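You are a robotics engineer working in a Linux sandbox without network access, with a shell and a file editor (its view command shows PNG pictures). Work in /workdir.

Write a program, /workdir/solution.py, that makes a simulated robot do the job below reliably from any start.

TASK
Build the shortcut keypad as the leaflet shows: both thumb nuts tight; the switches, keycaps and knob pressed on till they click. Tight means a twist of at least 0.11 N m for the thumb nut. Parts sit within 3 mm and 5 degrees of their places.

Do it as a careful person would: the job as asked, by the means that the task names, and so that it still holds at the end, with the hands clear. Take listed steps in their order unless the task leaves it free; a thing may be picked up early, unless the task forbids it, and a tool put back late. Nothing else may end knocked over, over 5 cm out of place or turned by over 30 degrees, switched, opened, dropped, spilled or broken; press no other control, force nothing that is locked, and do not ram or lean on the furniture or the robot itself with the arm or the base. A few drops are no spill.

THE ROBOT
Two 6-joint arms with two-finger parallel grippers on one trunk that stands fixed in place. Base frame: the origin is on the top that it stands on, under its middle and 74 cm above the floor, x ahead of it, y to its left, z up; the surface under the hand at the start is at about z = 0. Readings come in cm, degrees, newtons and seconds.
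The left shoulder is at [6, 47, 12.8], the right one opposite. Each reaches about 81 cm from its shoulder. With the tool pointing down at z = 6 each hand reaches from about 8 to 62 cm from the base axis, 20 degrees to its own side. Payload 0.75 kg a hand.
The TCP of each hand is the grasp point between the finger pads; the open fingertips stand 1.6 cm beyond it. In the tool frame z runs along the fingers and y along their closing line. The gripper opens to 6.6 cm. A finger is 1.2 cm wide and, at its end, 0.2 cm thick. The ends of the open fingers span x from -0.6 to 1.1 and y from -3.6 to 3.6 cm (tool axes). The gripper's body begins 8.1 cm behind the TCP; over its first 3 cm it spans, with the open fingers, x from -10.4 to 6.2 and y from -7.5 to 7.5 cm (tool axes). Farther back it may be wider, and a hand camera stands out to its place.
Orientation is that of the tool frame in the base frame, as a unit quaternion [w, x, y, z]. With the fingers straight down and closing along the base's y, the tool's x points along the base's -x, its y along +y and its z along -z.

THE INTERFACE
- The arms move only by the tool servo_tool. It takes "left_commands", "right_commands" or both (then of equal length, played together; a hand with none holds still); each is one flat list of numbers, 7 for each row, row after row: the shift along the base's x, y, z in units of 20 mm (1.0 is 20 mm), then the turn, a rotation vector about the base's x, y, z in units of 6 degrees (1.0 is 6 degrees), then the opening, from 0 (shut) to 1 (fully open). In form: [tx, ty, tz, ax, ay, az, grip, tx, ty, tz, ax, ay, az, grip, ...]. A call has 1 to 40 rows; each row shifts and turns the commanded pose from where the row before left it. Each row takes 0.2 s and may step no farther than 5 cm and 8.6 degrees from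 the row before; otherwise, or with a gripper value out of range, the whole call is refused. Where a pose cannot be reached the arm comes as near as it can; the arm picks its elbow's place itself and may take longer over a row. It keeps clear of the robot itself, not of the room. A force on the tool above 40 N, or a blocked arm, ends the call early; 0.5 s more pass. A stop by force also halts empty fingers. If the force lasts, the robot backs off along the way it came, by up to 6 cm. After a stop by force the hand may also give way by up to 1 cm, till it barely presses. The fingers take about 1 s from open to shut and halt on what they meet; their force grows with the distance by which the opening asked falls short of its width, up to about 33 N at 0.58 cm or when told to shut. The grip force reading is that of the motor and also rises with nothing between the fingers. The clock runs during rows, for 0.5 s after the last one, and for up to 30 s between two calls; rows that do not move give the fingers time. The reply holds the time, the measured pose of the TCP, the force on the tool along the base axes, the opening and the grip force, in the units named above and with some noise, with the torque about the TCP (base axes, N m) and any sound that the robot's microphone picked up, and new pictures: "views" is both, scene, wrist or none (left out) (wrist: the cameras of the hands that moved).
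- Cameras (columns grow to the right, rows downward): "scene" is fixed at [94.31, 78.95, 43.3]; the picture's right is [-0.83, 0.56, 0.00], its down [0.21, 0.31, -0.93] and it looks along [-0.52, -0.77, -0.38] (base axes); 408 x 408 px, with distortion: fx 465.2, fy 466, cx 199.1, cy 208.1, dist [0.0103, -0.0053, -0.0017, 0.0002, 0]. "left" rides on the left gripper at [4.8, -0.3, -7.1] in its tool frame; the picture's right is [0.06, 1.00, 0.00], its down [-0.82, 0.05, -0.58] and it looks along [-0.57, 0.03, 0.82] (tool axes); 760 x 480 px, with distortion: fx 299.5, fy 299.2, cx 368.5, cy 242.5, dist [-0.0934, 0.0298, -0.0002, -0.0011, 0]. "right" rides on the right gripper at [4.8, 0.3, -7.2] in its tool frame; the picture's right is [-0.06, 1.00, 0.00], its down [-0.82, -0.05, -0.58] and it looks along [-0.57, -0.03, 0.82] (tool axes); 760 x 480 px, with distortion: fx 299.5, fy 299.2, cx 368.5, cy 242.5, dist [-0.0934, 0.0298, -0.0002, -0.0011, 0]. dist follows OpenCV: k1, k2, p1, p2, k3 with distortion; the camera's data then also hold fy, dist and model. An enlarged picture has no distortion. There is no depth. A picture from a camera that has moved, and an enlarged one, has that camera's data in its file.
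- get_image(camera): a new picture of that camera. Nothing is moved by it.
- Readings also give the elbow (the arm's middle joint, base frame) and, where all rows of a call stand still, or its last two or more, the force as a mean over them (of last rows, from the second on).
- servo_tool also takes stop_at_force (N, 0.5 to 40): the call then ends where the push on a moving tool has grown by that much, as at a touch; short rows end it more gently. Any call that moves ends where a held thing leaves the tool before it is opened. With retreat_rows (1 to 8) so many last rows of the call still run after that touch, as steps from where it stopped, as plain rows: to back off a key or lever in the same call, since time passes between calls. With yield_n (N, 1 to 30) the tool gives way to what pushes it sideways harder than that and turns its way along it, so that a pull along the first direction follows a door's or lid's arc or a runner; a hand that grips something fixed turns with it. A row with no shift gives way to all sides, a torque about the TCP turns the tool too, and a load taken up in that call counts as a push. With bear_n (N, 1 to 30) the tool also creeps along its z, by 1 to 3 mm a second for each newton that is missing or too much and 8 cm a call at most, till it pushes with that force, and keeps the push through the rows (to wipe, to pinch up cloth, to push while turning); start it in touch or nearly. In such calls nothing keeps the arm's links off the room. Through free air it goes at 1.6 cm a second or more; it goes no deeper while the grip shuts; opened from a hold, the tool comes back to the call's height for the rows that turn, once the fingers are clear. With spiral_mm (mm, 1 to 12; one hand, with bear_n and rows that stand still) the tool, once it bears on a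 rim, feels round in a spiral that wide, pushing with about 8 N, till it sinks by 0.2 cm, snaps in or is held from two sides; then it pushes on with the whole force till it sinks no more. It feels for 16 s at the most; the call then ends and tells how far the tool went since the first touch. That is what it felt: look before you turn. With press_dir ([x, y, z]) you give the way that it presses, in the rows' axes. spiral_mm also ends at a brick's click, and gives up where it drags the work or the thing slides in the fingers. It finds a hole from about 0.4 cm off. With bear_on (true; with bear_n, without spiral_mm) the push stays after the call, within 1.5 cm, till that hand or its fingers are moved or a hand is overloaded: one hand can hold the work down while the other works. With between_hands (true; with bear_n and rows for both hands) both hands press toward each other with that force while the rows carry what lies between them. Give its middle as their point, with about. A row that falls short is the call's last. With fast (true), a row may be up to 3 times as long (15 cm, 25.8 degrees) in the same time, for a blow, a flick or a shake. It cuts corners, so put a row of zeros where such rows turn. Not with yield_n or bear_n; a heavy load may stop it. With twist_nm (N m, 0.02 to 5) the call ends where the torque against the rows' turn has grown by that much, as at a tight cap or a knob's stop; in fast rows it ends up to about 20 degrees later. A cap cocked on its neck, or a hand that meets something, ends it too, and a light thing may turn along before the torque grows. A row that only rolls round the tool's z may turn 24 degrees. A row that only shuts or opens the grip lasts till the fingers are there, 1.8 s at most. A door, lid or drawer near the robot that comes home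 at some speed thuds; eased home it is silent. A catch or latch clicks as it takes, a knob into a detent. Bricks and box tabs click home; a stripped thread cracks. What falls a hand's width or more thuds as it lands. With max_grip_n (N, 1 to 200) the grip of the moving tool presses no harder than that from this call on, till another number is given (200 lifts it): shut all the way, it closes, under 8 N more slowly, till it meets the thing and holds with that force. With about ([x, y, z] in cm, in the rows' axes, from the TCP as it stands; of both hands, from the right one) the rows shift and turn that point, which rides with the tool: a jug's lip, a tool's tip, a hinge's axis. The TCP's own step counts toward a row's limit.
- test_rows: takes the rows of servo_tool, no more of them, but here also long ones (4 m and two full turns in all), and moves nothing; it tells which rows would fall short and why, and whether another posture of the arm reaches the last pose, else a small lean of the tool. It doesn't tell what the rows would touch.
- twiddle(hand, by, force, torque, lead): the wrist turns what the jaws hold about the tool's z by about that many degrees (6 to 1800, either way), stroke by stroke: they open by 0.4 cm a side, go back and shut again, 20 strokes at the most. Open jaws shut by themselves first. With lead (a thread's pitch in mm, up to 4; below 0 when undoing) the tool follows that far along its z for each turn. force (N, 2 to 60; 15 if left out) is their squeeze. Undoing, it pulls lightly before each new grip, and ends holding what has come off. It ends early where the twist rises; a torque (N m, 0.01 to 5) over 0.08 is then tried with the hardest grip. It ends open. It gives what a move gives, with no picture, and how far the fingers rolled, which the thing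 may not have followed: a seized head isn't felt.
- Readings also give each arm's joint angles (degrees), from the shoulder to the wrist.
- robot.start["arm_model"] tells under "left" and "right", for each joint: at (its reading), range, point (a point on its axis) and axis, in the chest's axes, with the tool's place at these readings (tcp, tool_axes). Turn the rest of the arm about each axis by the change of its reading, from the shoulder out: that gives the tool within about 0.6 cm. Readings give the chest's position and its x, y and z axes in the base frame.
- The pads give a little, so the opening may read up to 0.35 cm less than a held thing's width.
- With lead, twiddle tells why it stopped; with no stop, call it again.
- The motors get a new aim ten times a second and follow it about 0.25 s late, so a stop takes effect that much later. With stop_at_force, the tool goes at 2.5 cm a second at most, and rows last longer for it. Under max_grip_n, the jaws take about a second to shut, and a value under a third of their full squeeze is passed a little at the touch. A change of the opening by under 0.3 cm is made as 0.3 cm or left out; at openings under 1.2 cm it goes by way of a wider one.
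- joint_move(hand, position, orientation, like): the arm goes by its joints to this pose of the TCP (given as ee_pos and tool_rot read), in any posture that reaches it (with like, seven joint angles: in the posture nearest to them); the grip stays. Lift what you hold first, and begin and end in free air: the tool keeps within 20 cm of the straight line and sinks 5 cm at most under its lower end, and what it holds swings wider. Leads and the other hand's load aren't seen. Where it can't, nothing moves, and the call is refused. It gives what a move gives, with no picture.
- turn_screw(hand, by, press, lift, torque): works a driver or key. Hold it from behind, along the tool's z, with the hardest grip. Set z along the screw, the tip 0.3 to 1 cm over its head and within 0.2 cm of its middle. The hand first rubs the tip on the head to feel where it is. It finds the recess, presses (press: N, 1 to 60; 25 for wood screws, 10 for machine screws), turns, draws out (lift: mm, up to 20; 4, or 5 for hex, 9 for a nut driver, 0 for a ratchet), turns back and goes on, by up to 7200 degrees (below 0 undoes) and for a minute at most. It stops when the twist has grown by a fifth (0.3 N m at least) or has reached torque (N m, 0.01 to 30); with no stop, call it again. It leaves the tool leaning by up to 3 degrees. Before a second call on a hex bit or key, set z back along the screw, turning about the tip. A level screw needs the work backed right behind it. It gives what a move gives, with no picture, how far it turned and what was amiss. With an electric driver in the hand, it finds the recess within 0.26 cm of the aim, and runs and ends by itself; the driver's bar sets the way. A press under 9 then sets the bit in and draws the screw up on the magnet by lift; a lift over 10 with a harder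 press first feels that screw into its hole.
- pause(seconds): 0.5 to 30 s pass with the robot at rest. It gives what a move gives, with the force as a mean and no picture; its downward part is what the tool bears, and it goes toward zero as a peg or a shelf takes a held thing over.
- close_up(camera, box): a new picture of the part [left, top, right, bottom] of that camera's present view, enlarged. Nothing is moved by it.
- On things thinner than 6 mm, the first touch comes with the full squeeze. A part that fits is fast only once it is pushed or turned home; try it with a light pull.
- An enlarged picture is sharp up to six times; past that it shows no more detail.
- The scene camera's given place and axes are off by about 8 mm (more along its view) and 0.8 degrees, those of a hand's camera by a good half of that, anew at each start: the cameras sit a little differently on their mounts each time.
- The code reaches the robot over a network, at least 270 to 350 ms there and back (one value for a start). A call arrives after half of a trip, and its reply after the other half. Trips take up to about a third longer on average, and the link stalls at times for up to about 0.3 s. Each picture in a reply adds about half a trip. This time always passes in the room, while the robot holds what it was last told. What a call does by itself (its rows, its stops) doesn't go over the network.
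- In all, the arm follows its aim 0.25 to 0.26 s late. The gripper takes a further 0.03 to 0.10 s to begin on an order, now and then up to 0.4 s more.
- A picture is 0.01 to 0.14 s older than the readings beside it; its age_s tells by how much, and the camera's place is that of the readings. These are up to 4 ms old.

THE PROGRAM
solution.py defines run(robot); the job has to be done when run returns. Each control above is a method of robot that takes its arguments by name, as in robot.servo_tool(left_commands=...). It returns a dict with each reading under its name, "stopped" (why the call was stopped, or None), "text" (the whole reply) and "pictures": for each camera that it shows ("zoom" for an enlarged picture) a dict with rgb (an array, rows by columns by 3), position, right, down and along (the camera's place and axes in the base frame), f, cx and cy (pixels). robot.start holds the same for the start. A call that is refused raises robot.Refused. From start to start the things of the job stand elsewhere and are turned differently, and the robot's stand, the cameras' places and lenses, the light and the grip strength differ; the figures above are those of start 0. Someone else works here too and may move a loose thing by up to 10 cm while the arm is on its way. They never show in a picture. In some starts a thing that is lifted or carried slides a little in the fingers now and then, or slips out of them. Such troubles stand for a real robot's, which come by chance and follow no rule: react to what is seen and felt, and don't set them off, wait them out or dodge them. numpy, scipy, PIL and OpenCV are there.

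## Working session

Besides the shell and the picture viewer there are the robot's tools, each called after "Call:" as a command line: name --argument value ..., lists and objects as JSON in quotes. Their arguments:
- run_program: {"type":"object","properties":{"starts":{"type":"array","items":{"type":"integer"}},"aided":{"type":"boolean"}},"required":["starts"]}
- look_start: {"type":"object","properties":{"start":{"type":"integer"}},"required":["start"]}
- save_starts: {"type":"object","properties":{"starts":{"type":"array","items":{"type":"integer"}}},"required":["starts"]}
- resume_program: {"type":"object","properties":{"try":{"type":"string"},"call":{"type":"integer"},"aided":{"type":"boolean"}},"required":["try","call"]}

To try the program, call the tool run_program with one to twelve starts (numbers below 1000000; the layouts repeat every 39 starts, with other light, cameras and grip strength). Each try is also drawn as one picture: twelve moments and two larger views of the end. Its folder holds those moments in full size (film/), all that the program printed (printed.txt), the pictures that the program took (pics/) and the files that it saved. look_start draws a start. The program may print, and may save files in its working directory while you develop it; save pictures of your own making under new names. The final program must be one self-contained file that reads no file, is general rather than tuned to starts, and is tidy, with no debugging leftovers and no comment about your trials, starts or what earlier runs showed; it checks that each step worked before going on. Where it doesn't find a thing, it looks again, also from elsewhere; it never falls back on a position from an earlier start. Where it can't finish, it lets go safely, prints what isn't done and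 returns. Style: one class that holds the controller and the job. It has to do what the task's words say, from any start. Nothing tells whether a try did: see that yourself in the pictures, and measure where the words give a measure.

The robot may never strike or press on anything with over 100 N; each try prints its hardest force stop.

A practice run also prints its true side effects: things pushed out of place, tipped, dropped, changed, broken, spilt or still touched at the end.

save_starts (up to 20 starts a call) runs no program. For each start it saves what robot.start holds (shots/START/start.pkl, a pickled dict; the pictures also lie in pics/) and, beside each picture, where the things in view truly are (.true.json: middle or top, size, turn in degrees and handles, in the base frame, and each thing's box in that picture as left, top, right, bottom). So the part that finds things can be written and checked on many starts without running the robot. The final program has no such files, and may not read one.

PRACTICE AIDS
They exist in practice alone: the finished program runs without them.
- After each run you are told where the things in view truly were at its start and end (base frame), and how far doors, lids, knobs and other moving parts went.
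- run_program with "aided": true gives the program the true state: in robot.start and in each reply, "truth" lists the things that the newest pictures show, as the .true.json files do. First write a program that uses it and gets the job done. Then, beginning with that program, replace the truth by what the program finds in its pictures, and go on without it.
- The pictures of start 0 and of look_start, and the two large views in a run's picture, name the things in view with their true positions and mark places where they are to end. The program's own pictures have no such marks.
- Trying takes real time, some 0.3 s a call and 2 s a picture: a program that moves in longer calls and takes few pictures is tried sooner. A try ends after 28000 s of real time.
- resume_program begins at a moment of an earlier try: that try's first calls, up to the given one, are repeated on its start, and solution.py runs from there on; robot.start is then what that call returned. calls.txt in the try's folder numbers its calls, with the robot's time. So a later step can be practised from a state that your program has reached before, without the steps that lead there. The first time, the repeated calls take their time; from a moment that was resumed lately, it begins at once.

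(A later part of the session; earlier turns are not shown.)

```bash
cd /workdir; wc -l src/*.py; cat src/a_geometry.py src/b_shapes.py
```

```text
  128 src/a_geometry.py
   98 src/b_shapes.py
  224 src/c_vision.py
   67 src/d_layout.py
   59 src/dev_hooks.py
  286 src/e_control.py
  612 src/f_job.py
   97 src/x_log.py
 1571 total
"""Builds the shortcut keypad with two arms, finding every part by fitting its shape to the hand cameras' pictures.

Lengths are in cm. A pose is a 4 x 4 matrix. A part's frame lies in the middle of its underside, with z up and,
for the long parts, x toward the knob's end.
"""
from itertools import product
from types import SimpleNamespace as Record

import cv2
import numpy as np
from numpy.linalg import inv, norm
from scipy.ndimage import label, minimum_filter, minimum_filter1d
from scipy.spatial import ConvexHull
from scipy.spatial.transform import Rotation

UP = np.array([0, 0, 1.0])
DOWN = np.diag([-1.0, 1, -1])
FINGERTIP, PAD_MIDDLE, ROLL_AXIS = 1.6, 0.33, 0.08


# ---------------------------------------------------------------- poses

def turn(vector):
    """The rotation matrix of a rotation vector."""
    return cv2.Rodrigues(np.asarray(vector, float))[0]


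def turn_of(rotation):
    return Rotation.from_matrix(rotation).as_rotvec()


def pose(position=(0, 0, 0), rotation=None):
    matrix = np.eye(4)
    matrix[:3, 3] = position
    if rotation is not None:
        matrix[:3, :3] = rotation
    return matrix


def flat(x=0.0, y=0.0, z=0.0, yaw=0.0):
    return pose((x, y, z), turn(UP * np.radians(yaw)))


def yaw_of(frame):
    return np.degrees(np.arctan2(frame[1, 0] - frame[0, 1], frame[0, 0] + frame[1, 1]))


def lean_of(frame):
    return np.degrees(np.arccos(np.clip(abs(frame[2, 2]), 0, 1)))


def raised(frame, height):
    return pose(UP * height) @ frame


def carry(frame, points):
    return np.asarray(points, float) @ frame[:3, :3].T + frame[:3, 3]


def between(first, second):
    """Shift and turn from one pose to another, in the first one's axes."""
    change = inv(first) @ second
    return np.r_[change[:3, 3], turn_of(change[:3, :3])]


def stepped(frame, change):
    return frame @ pose(change[:3], turn(change[3:]))


def wrap(angle, period=360):
    return (angle + period / 2) % period - period / 2


def righting(axis):
    """The smallest rotation vector that stands an axis upright."""
    across = np.cross(axis, UP)
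    return across * np.arctan2(norm(across), axis[2]) / (norm(across) + 1e-12)


def facing(yaw, tilt=0.0):
    """A tool pointing down whose camera looks toward yaw; a positive tilt swings the wrist that way too."""
    return turn(UP * np.radians(yaw)) @ turn((0, np.radians(tilt), 0)) @ DOWN


def pinching(point, yaw, tilt=0.0, across=PAD_MIDDLE):
    """The tool pose that has the fingertips at a point: their middle, or another spot across their width."""
    return pose(point, facing(yaw, tilt)) @ flat(-across, 0, -FINGERTIP)


def levelled(frame, z):
    return flat(*frame[:2, 3], z, yaw_of(frame))


# ---------------------------------------------------------------- the arm

UPPER_ARM, FOREARM, HAND_LENGTH = np.array([5.955, 0, 30]), 30.0, 19.97
FULL_OPENING = 6.6
ROLL_LIMIT = 166


def chain(shoulder, joints):
    """The tool's pose and the Jacobian at these joint angles."""
    links = (UP * 0, UPPER_ARM, UP * FOREARM, UP * 0, UP * 0, UP * HAND_LENGTH)
    rotation, point, points, axes = np.eye(3), shoulder, [], []
    for axis, angle, link in zip(np.eye(3)[[2, 1, 1, 2, 1, 2]], joints, links):
        points.append(point)
        axes.append(rotation @ axis)
        rotation = rotation @ turn(axis * angle)
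        point = point + rotation @ link
    return pose(point, rotation), np.vstack([np.cross(axes, point - np.array(points)).T, np.transpose(axes)])


def arm_angles(wrist):
    """Waist, shoulder and elbow angles for wrist positions measured from the shoulder."""
    upper, crook = norm(UPPER_ARM), np.arctan2(UPPER_ARM[0], UPPER_ARM[2])
    x, y, z = np.moveaxis(wrist, -1, 0)
    bend = np.arccos(np.clip((x * x + y * y + z * z - upper ** 2 - FOREARM ** 2) / (2 * upper * FOREARM), -1, 0.995))
    rise = np.arctan2(np.hypot(x, y), z) - np.arctan2(FOREARM * np.sin(bend), upper + FOREARM * np.cos(bend))
    return np.arctan2(y, x), rise - crook, bend + crook


def joints_for(shoulder, tool):
    waist, rise, bend = arm_angles(tool[:3, 3] - HAND_LENGTH * tool[:3, 2] - shoulder)
    rest = (turn(UP * waist) @ turn((0, rise + bend, 0))).T @ tool[:3, :3]
    return np.array([waist, rise, bend, np.arctan2(rest[1, 2], rest[0, 2]), np.arccos(rest[2, 2]),
                     np.arctan2(rest[2, 1], -rest[2, 0])])


# ---------------------------------------------------------------- shapes: lists of convex solids and flat marks

def oblong(length, width, z, x=0.0, y=0.0):
    return np.array([(x + a * length / 2, y + b * width / 2, z) for a, b in ((1, 1), (-1, 1), (-1, -1), (1, -1))])


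def circle(diameter, z, x=0.0, y=0.0, sides=24):
    angle = (np.arange(sides) + 0.5) * 2 * np.pi / sides
    return np.c_[x + diameter / 2 * np.cos(angle), y + diameter / 2 * np.sin(angle), np.full(sides, float(z))]


def rounded(length, width, radius, z):
    corner = circle(2 * radius, z, sides=16)
    return corner + np.sign(corner) * (length / 2 - radius, width / 2 - radius, 0)


def solid(paint, *rings, creases=False, hollow=False, silent=False):
    """The hull of some rings. Each edge holds its ends, its two faces' normals and a point on its inner side."""
    points = np.vstack(rings)
    hull = ConvexHull(points)
    normals = hull.equations[:, :3]
    edges = [(*points[np.delete(corners, k)], normals[i], normals[j], points.mean(0))
             for i, (corners, neighbours) in enumerate(zip(hull.simplices, hull.neighbors))
             for k, j in enumerate(neighbours) if i < j and normals[i] @ normals[j] < 0.9999]
    return Record(paint=paint, planes=np.unique(hull.equations.round(5), axis=0), points=points, creases=creases,
                  hollow=hollow, edges=np.array(edges)[:0 if silent else None])


def block(paint, xs, ys, zs, **options):
    return solid(paint, [(x, y, z) for x in xs for y in ys for z in zs], **options)


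def mark(paint, ring, hole=False, creases=False):
    middle = ring.mean(0)
    edges = [(a, b, UP, UP * creases, a + b - middle if hole else middle) for a, b in zip(ring, np.roll(ring, -1, 0))]
    return Record(paint=paint, planes=None, points=ring, creases=creases, edges=np.array(edges))


STUDS = ((8.6, 0.5), (-8.6, 0.5))
KEYS = dict(red=-5.4, yellow=-3.0, green=-0.6, blue=1.8)
DIAL = 5.08
STUD_TOP, PLATE_TOP, TRAY_FLOOR = 3.2, 2.3, 0.45


def case_shape():
    pieces = [block('purple', (-10.18, 10.18), (-2.685, 2.685), (0.2, 0.45))]
    for x, y in STUDS:
        end = np.sign(x)
        pieces += [block('purple', (end * 9.81, end * 10.18), (-2.685, 2.685), (0.2, 1.8), creases=True),
                   block('purple', (end * 5.56, end * 5.87), (-1.15, 1.15), (0.45, 1), creases=True),
                   solid('purple', circle(1.4, 0.45, x, y, 12), circle(1.4, 1.6, x, y, 12)),
                   solid('grey', *(circle(d, z, x, y, 12) for d, z in ((0.62, 1.6), (0.62, 2.98), (0.38, STUD_TOP))))]
        for side in (-1, 1):
            pieces += [block('purple', (end * 1.61, end * 9.81), (side * 2.315, side * 2.685), (0.2, 1.8), creases=True),
                       block('purple', (end * 3.61, end * 5.56), (side * 0.84, side * 1.15), (0.45, 1), creases=True)]
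    return pieces


def board_shape():
    return [block('green', (-9.58, 9.58), (-2.13, 2.13), (0, 0.16)),
            *(mark('green', circle(0.69, 0.16, x, y, 12), hole=True) for x, y in STUDS),
            *(mark('green', circle(0.3, 0.16, x, 0, 8), hole=True) for x in KEYS.values()),
            solid('grey', oblong(1.2, 1.2, 0.16, DIAL), oblong(1.2, 1.2, 0.9, DIAL), silent=True),
            solid('grey', circle(0.6, 0.9, DIAL, 0, 12), circle(0.6, 1.78, DIAL, 0, 12), silent=True)]


def plate_shape():
    return [block('white', (-10.2, 10.2), (-2.695, 2.695), (0, 0.5), silent=True), mark('white', oblong(20.4, 5.39, 0.5)),
            *(mark('white', oblong(1.425, 1.425, 0.5, x), hole=True) for x in (*KEYS.values(), DIAL)),
            *(mark('white', circle(0.68, 0.5, x, y, 12), hole=True) for x, y in STUDS)]


def finger_shape(side):
    """One finger about its inner face: the blade that shows as an outline, and the knuckle that only hides things."""
    blade = np.vstack([oblong(1.0, 0.175, 1.6, 0.333, 0.08), oblong(4.96, 2.61, -5.4, -0.29, 2.025)])
    knuckle = [(x, y, z) for x in (-3, 2.3) for y, z in ((1.3, -1.2), (4, -2), (5, -7), (1.3, -7))]
    return [solid('dark', blade * (1, side, 1)), solid('dark', np.multiply(knuckle, (1, side, 1)), silent=True)]


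FINGERS = {side: finger_shape(side) for side in (-1, 1)}
SHAPES = dict(
    case=case_shape(), board=board_shape(), plate=plate_shape(),
    weight=[solid('brass', oblong(11, 1.6, 0), oblong(11, 1.6, 0.94), oblong(10.88, 1.48, 1.0))],
    tray=[solid('grey', rounded(23.4, 21.4, 1.27, 0), rounded(24, 22, 1.27, 1.16), hollow=True)],
    leaflet=[solid('grey', oblong(42, 19.3, 0, -21, 9.65), oblong(42, 0.2, 26.5, -21, 13.6))],
    nut=[solid('dark', circle(2.44, 0), circle(2.44, 1.27))],
    knob=[solid('orange', circle(2.38, 0), circle(2.38, 1.59), circle(2.06, 1.7))],
    switch=[solid('dark', oblong(1.35, 1.35, 0), oblong(1.35, 1.35, 0.5)),
            solid('dark', oblong(1.558, 1.558, 0.5), oblong(1.558, 1.558, 0.834), oblong(1.243, 1.243, 1.105), creases=True),
            mark('red', oblong(0.72, 0.72, 1.13)), block('red', (-0.2, 0.2), (-0.2, 0.2), (1.1, 1.5), silent=True)],
    **{colour: [solid(colour, oblong(1.766, 1.766, 0), oblong(1.766, 1.766, 0.79), oblong(1.446, 1.446, 1.172), creases=True)]
       for colour in KEYS})


def jaws(tool, opening):
    return [(shape, tool @ flat(0, side * opening / 2)) for side, shape in FINGERS.items()]
```

```bash
cd /workdir; cat src/c_vision.py src/d_layout.py
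```

```text
# ---------------------------------------------------------------- pictures

HUES = dict(purple=(268, 30, 0.37), green=(140, 35, 0.37), red=(0, 17, 0.5), yellow=(47, 14, 0.7), blue=(200, 25, 0.4),
            orange=(26, 12, 0.75), brass=(40, 22, 0.75))


def view_of(picture):
    rgb = cv2.GaussianBlur(picture['rgb'].astype(np.float32) / 255, (0, 0), 0.7)
    lens = np.array([[picture['f'], 0, picture['cx']], [0, picture.get('fy', picture['f']), picture['cy']], [0, 0, 1]])
    axes = Rotation.from_matrix(np.transpose([picture['right'], picture['down'], picture['along']])).as_matrix()
    return Record(rgb=rgb, hsv=cv2.cvtColor(rgb, cv2.COLOR_RGB2HSV), lens=lens, size=np.array(rgb.shape[1::-1]), maps={}, blockers=[],
                  dist=np.array(picture.get('dist', np.zeros(5)), float), pose=pose(picture['position'], axes))


def likeness(paint, hsv):
    """Grows by about one from the surroundings to a surface of this paint."""
    hue, saturation, value = np.moveaxis(hsv, -1, 0)
    if paint in HUES:
        middle, span, vivid = HUES[paint]
        return (np.clip(2.5 - 1.5 * np.abs(wrap(hue - middle)) / span, 0, 1)
                * np.clip((saturation - 0.22) / (vivid - 0.22), 0, 1) * np.clip(value / 0.06 - 1, 0, 1))
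    if paint == 'dark':
        return -1.4 * np.log(value + 0.03)
    if paint == 'grey':
        return np.clip((0.36 - saturation) / 0.15, 0, 1) * np.clip(value / 0.1 - 1, 0, 1)
    return 2 * np.log(value * (1 - saturation) + 0.05)


def paint_map(view, paint):
    if paint not in view.maps:
        view.maps[paint] = likeness(paint, view.hsv).astype(np.float32)
    return view.maps[paint]


def project(view, points):
    """Pixels of points given in the camera's frame."""
    x, y = (points[:, :2] / np.maximum(points[:, 2:], 0.3)).T
    k1, k2, p1, p2, k3 = view.dist
    r = np.minimum(x * x + y * y, 4)
    scale = 1 + r * (k1 + r * (k2 + r * k3))
    bent = np.c_[x * scale + 2 * p1 * x * y + p2 * (r + 2 * x * x), y * scale + p1 * (r + 2 * y * y) + 2 * p2 * x * y]
    return bent * np.diag(view.lens)[:2] + view.lens[:2, 2]


def rays(view, pixels):
    pixels = np.asarray(pixels, float).reshape(-1, 1, 2)
    plain = cv2.undistortPointsIter(pixels, view.lens, view.dist, None, None, (cv2.TERM_CRITERIA_COUNT, 12, 0))[:, 0]
    return np.c_[plain, np.ones(len(plain))]


def in_frame(view, pixels, border=4):
    return (pixels > border).all(-1) & (pixels < view.size - 1 - border).all(-1)


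def lookup(image, pixels):
    pixels = pixels.astype(np.float32)
    return cv2.remap(image, pixels[..., 0], pixels[..., 1], cv2.INTER_LINEAR, borderMode=cv2.BORDER_REPLICATE)


def first_hits(directions, bodies):
    """Depth, body number and paint of the first solid that each ray from the camera meets."""
    depth, owner = np.full(len(directions), np.inf), np.full(len(directions), -1)
    paint = np.full(len(directions), '', 'U8')
    for index, (shape, place) in enumerate(bodies):
        local, eye = directions @ place[:3, :3], inv(place)[:3, 3]
        for piece in shape:
            if piece.planes is not None:
                slope = piece.planes[:, :3] @ local.T + 1e-12
                reach = -(piece.planes[:, :3] @ eye + piece.planes[:, 3])[:, None] / slope
                enter, leave = np.where(slope < 0, reach, 0).max(0), np.where(slope > 0, reach, np.inf).min(0)
                surface = leave if piece.hollow else enter
                hit = (enter < leave) & (surface < depth)
                depth[hit], owner[hit], paint[hit] = surface[hit], index, piece.paint
    return depth, owner, paint


def outline(view, bodies, others, spacing=5.0):
    """Points along the visible edges of some bodies, with their pixels and outward normals in the picture."""
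    parts = []
    for index, (shape, place) in enumerate(bodies):
        eye = inv(place)[:3, 3]
        for piece in shape:
            start, end, first, second, inner = piece.edges.transpose(1, 0, 2)
            front = [((eye - start) * normal).sum(1) > 0 for normal in (first, second)]
            crease = front[0] & front[1] & piece.creases & ((first * second).sum(1) < 0.95)
            use = (front[0] != front[1]) | crease
            start, end, inner = (carry(place, points[use]) for points in (start, end, inner))
            count = np.clip(norm(project(view, start) - project(view, end), axis=1) / spacing, 1, 80).astype(int)
            k = np.repeat(np.arange(len(start)), count)
            share = (np.arange(len(k)) - np.repeat(np.cumsum(count) - count, count) + 0.5) / count[k]
            parts.append((start[k] + share[:, None] * (end - start)[k], (end - start)[k], inner[k], crease[use][k],
                          *(np.full(len(k), value) for value in (index, piece.planes is None, piece.paint))))
    columns = [np.concatenate(column) for column in zip(*parts)]
    shown = (columns[0][:, 2] > 1) & in_frame(view, project(view, columns[0]))
    if not shown.any():
        return None
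    point, along, inner, crease, owner, marked, paint = (column[shown] for column in columns)
    at = project(view, point)
    tangent = project(view, point + 1e-3 * along) - at
    normal = tangent[:, ::-1] * (1, -1) / (norm(tangent, axis=1, keepdims=True) + 1e-12)
    normal *= np.sign(((at - project(view, point + 1e-3 * (inner - point))) * normal).sum(1))[:, None]
    hits = first_hits(rays(view, np.vstack([at - 2.5 * normal, at, at + 3 * normal])), [*bodies, *others])
    depth, whose, seen = (hit.reshape(3, -1) for hit in hits)
    free = depth > point[:, 2] - 0.05
    keep = free[1] & (whose[0] == owner) & (free[2] | (whose[2] == owner))
    keep &= crease | marked | ((seen[0] == paint) & (seen[2] != paint))
    if not (keep & ~crease).any():
        return None
    return Record(point=point[keep], at=at[keep], normal=normal[keep], paint=paint[keep], crease=crease[keep])


def painted(view, samples, pixels):
    found = np.zeros(pixels.shape[:-1], np.float32)
    for paint in set(samples.paint):
        rows = samples.paint == paint
        found[rows] = lookup(paint_map(view, paint), pixels[rows])
    return found


def best_shift(view, samples, reach):
    """The shift of a whole outline that best puts its paints inside it and other colours outside."""
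    grid = np.arange(-20, 21) * reach / 20
    shifts = np.stack(np.meshgrid(grid, grid), -1).reshape(-1, 2)
    at, gap = samples.at[:, None] + shifts, (2 + reach / 12) * samples.normal[:, None]
    score = np.clip(painted(view, samples, at - gap) - painted(view, samples, at + gap), -1, 1)[~samples.crease].mean(0)
    score = cv2.GaussianBlur(score.reshape(41, 41), (0, 0), 1).ravel()
    return shifts[np.argmax(score - 0.04 * (shifts ** 2).sum(1) / reach ** 2)]


def edge_offsets(view, samples, reach):
    """For each outline point: how far along its normal the picture shows a fitting edge, and how clearly."""
    steps = np.arange(-reach - 2.5, reach + 2.51, 0.5)
    at = samples.at[:, None] + steps[:, None] * samples.normal[:, None]
    aside = 1.5 * samples.normal[:, None, ::-1] * (1, -1)
    rgb = sum(lookup(view.rgb, at + k * aside) for k in (-1, 0, 1)) / 3
    like = painted(view, samples, at)
    slope = norm(rgb[:, 6:-2] - rgb[:, 2:-6], axis=2)
    middle = slope[:, 1:-1]
    drop = np.where(samples.crease[:, None], 0.5 * (reach < 5), np.minimum(like[:, :-10] - like[:, 10:], 1))
    peaks = (middle >= slope[:, :-2]) & (middle > slope[:, 2:])
    score = np.sqrt(middle) * drop * peaks * (1 - 0.5 * (steps[5:-5] / reach) ** 2)
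    best, rows = score.argmax(1), np.arange(len(score))
    before, peak, after = (slope[rows, best + k] for k in range(3))
    offset = steps[5 + best] + 0.25 * np.clip((before - after) / (before - 2 * peak + after - 1e-9), -1, 1)
    return offset, np.clip(score[rows, best] / 0.2, 0, 1) * (score[rows, best] > 0.04)


def fit(view, group, guess, spread, others=(), search=0, reaches=(12, 8, 5, 3, 2.5, 2), prior=None):
    """Lays a rigid group of (shape, place) onto the picture's edges; all poses are in the camera's frame.

    spread tells how far the prior may be off, in cm and degrees along the group's axes. The result's share is the
    part of the outline that the picture confirms.
    """
    prior = guess if prior is None else prior
    stiffness = np.diag(1 / np.r_[spread[:3], np.radians(spread[3:])] ** 2)
    place = guess
    for reach in (0,) * bool(search) + tuple(reaches):
        samples = outline(view, [(shape, place @ at) for shape, at in group], others)
        if samples is None:
            return Record(pose=guess, share=0.0, count=0, samples=None)
        if reach:
            offset, trust = edge_offsets(view, samples, reach)
        else:
            offset, trust = samples.normal @ best_shift(view, samples, search), np.ones(len(samples.at))
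        goal, local = samples.at + offset[:, None] * samples.normal, carry(inv(place), samples.point)
        scale, softening = (max(reach / 3, 0.6), 2 if reach < 5 else 1) if reach else (4, 0)

        def miss(frame):
            return ((project(view, carry(frame, local)) - goal) * samples.normal).sum(1)

        for _ in range(4):
            errors = miss(place)
            slopes = np.transpose([(miss(stepped(place, change)) - errors) / 1e-4 for change in np.eye(6) * 1e-4])
            weight = trust / (1 + (errors / scale) ** 2) ** softening / (2 * scale) ** 2
            curvature = slopes.T * weight @ slopes + stiffness
            pull = slopes.T @ (weight * errors) + stiffness @ between(prior, place)
            place = stepped(place, -np.linalg.solve(curvature, pull))
    samples.good = (trust > 0) & (np.abs(miss(place)) < 1.2)
    return Record(pose=place, share=samples.good[~samples.crease].mean(), count=int(samples.good.sum()), samples=samples,
                  doubt=np.sqrt(np.diag(inv(curvature))))


def clear_of_fingers(view):
    """A picture that is 1 wherever the camera sees past its own fingers."""
    if 'clear' not in view.maps:
        clear = np.ones(view.size[::-1], np.float32)
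        for shape, place in view.blockers:
            for piece in shape:
                points = carry(place, np.linspace(piece.points[:, None], piece.points, 8).reshape(-1, 3))
                pixels = project(view, points[(norm(points[:, :2], axis=1) < 2 * points[:, 2])])
                if len(pixels):
                    cv2.fillConvexPoly(clear, cv2.convexHull(pixels.astype(np.int32)), 0)
        view.maps['clear'] = clear
    return view.maps['clear']


def scan(view, group, middle, radius, yaws, step):
    """Slides a group's outline over a level patch of the room. Gives the few places that suit it best."""
    to_camera, rows = inv(view.pose), []
    grid = np.stack(np.meshgrid(*[np.arange(-7, 8) * step] * 2, [0]), -1).reshape(-1, 3)
    count = np.ceil(radius / step / 15 - 0.5)
    for tile in product(*[np.arange(-count, count + 1) * 15 * step] * 2, [0]):
        for yaw in yaws:
            centre = np.add(middle, tile)
            samples = outline(view, [(shape, to_camera @ flat(*centre, yaw) @ at) for shape, at in group], [], 4)
            if samples is None:
                continue
            use = np.flatnonzero(~samples.crease)
            use = use[::len(use) // 70 + 1]
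            probes, normal = Record(paint=samples.paint[use]), samples.normal[use, None]
            points = samples.point[use, None] + grid @ to_camera[:3, :3].T
            at = project(view, points.reshape(-1, 3)).reshape(len(use), -1, 2)
            gap = normal * (1.5 + np.abs(((at - samples.at[use, None]) * normal).sum(2)).max(1) / 18)[:, None, None]
            seen = lookup(clear_of_fingers(view), at + gap) * lookup(clear_of_fingers(view), at - gap) * in_frame(view, at)
            contrast = np.clip(painted(view, probes, at - gap) - painted(view, probes, at + gap), -1, 1)
            score = (contrast * seen).sum(0) / np.maximum(seen.sum(0), max(0.7 * len(use), 20))
            rows.append(np.c_[score, centre + grid, np.full(len(grid), yaw)])
    rows, spots = np.vstack([np.zeros((0, 5)), *rows]), []
    rows = rows[(rows[:, 0] > 0.12) & (norm(rows[:, 1:4] - middle, axis=1) < radius)]
    while len(rows) and len(spots) < 7:
        best = rows[rows[:, 0].argmax()]
        spots.append(flat(*best[1:]))
        rows = rows[norm(rows[:, 1:3] - best[1:3], axis=1) > 6 * step]
    return spots
# ---------------------------------------------------------------- room on the bench (for one pose or arrays of them)

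REACH = 59.3
HAND_BALLS = np.array([(0.3, 3.4, 1.3, 0.5), (0.3, -3.4, 1.3, 0.5), (0, 3.5, -4, 2.5), (0, -3.5, -4, 2.5), (0, 5.5, -10, 2.5),
                       (0, -5.5, -10, 2.5), (-8, 0, -10, 3.2), (4.5, 0, -9.5, 2.8), (0, 0, -HAND_LENGTH, 4)])
BENCH_TURNS = np.arange(-90, 46, 7.5)
CASE_RIM = np.array([(x, y, 0) for x in np.linspace(-10.2, 10.2, 13) for y in (-2.7, 2.7)])


def spread_out(frames, points):
    return points @ np.swapaxes(frames[..., :3, :3], -1, -2) + frames[..., None, :3, 3]


def off_leaflet(leaflet, points):
    """How far points lie outside the leaflet, whose frame is at the left end of its front edge."""
    x, y, z = np.moveaxis(carry(inv(leaflet), points), -1, 0)
    outside = np.stack([np.abs(x + 21) - 21, np.maximum(0.454 * z - 0.891 * y, np.maximum(z - 26.5, y - 19.3))])
    return norm(np.maximum(outside, 0), axis=0) + np.minimum(outside.max(0), 0)


def off_tray(tray, points):
    outside = np.abs(carry(inv(tray), points)[..., :2]) - (10.8, 9.8)
    return norm(np.maximum(outside, 0), axis=-1) + np.minimum(outside.max(-1), 0) - 1.2


def leeway(shoulder, leaflet, tools):
    """What an arm has to spare at these tool poses: the least of its reach, its wrist's roll and its gap to the leaflet."""
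    balls = spread_out(tools, HAND_BALLS[:, :3])
    wrist = balls[..., -1, :] - shoulder
    waist, rise, _ = arm_angles(wrist)
    outward = UPPER_ARM[0] * np.cos(rise) + UPPER_ARM[2] * np.sin(rise)
    elbow = np.stack([outward * np.cos(waist), outward * np.sin(waist),
                      UPPER_ARM[2] * np.cos(rise) - UPPER_ARM[0] * np.sin(rise)], -1)
    links = shoulder + np.concatenate([np.linspace(0.6 * elbow, elbow, 3, axis=-2), np.linspace(elbow, wrist, 6, axis=-2)], -2)
    roll = wrap(np.degrees(np.arctan2(-tools[..., 0, 1], tools[..., 1, 1]) - waist))
    gap = np.minimum(off_leaflet(leaflet, links).min(-1) - 3.5, (off_leaflet(leaflet, balls) - HAND_BALLS[:, 3]).min(-1))
    return np.min([REACH - norm(wrist, axis=-1), (ROLL_LIMIT - np.abs(roll)) / 3, 1.5 * gap], 0)


def bench_grid(leaflet):
    """Places for the case, in rows along the leaflet's front edge."""
    along, across = np.arange(-48.0, 26), np.arange(-36, 16, 0.5)
    places = np.tile([flat(yaw=angle) for angle in BENCH_TURNS], (len(along), len(across), 1, 1, 1))
    places[..., 0, 3], places[..., 1, 3] = along[:, None, None], across[:, None]
    return leaflet @ places


def travel_costs(toll, start):
    """The least sum of tolls from one cell of a grid to each other cell."""
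    costs = np.full(toll.shape, np.inf)
    costs[start] = 0
    while True:
        better = np.minimum(costs, minimum_filter(costs, 3, mode='nearest') + toll)
        if (better == costs).all():
            return costs
        costs = better


def way_to(costs, cell):
    """The cells from the start of travel_costs to a cell, as straight as the costs allow."""
    cells, origin = [np.array(cell)], np.argwhere(costs == 0)[0]
    while costs[tuple(cells[-1])] > 0:
        near = np.clip(cells[-1] + list(product((-1, 0, 1), repeat=3)), 0, np.array(costs.shape) - 1)
        cells.append(near[np.argmin(costs[tuple(near.T)] + 0.02 * norm(near - origin, axis=1))])
    return tuple(np.transpose(cells[::-1]))
```

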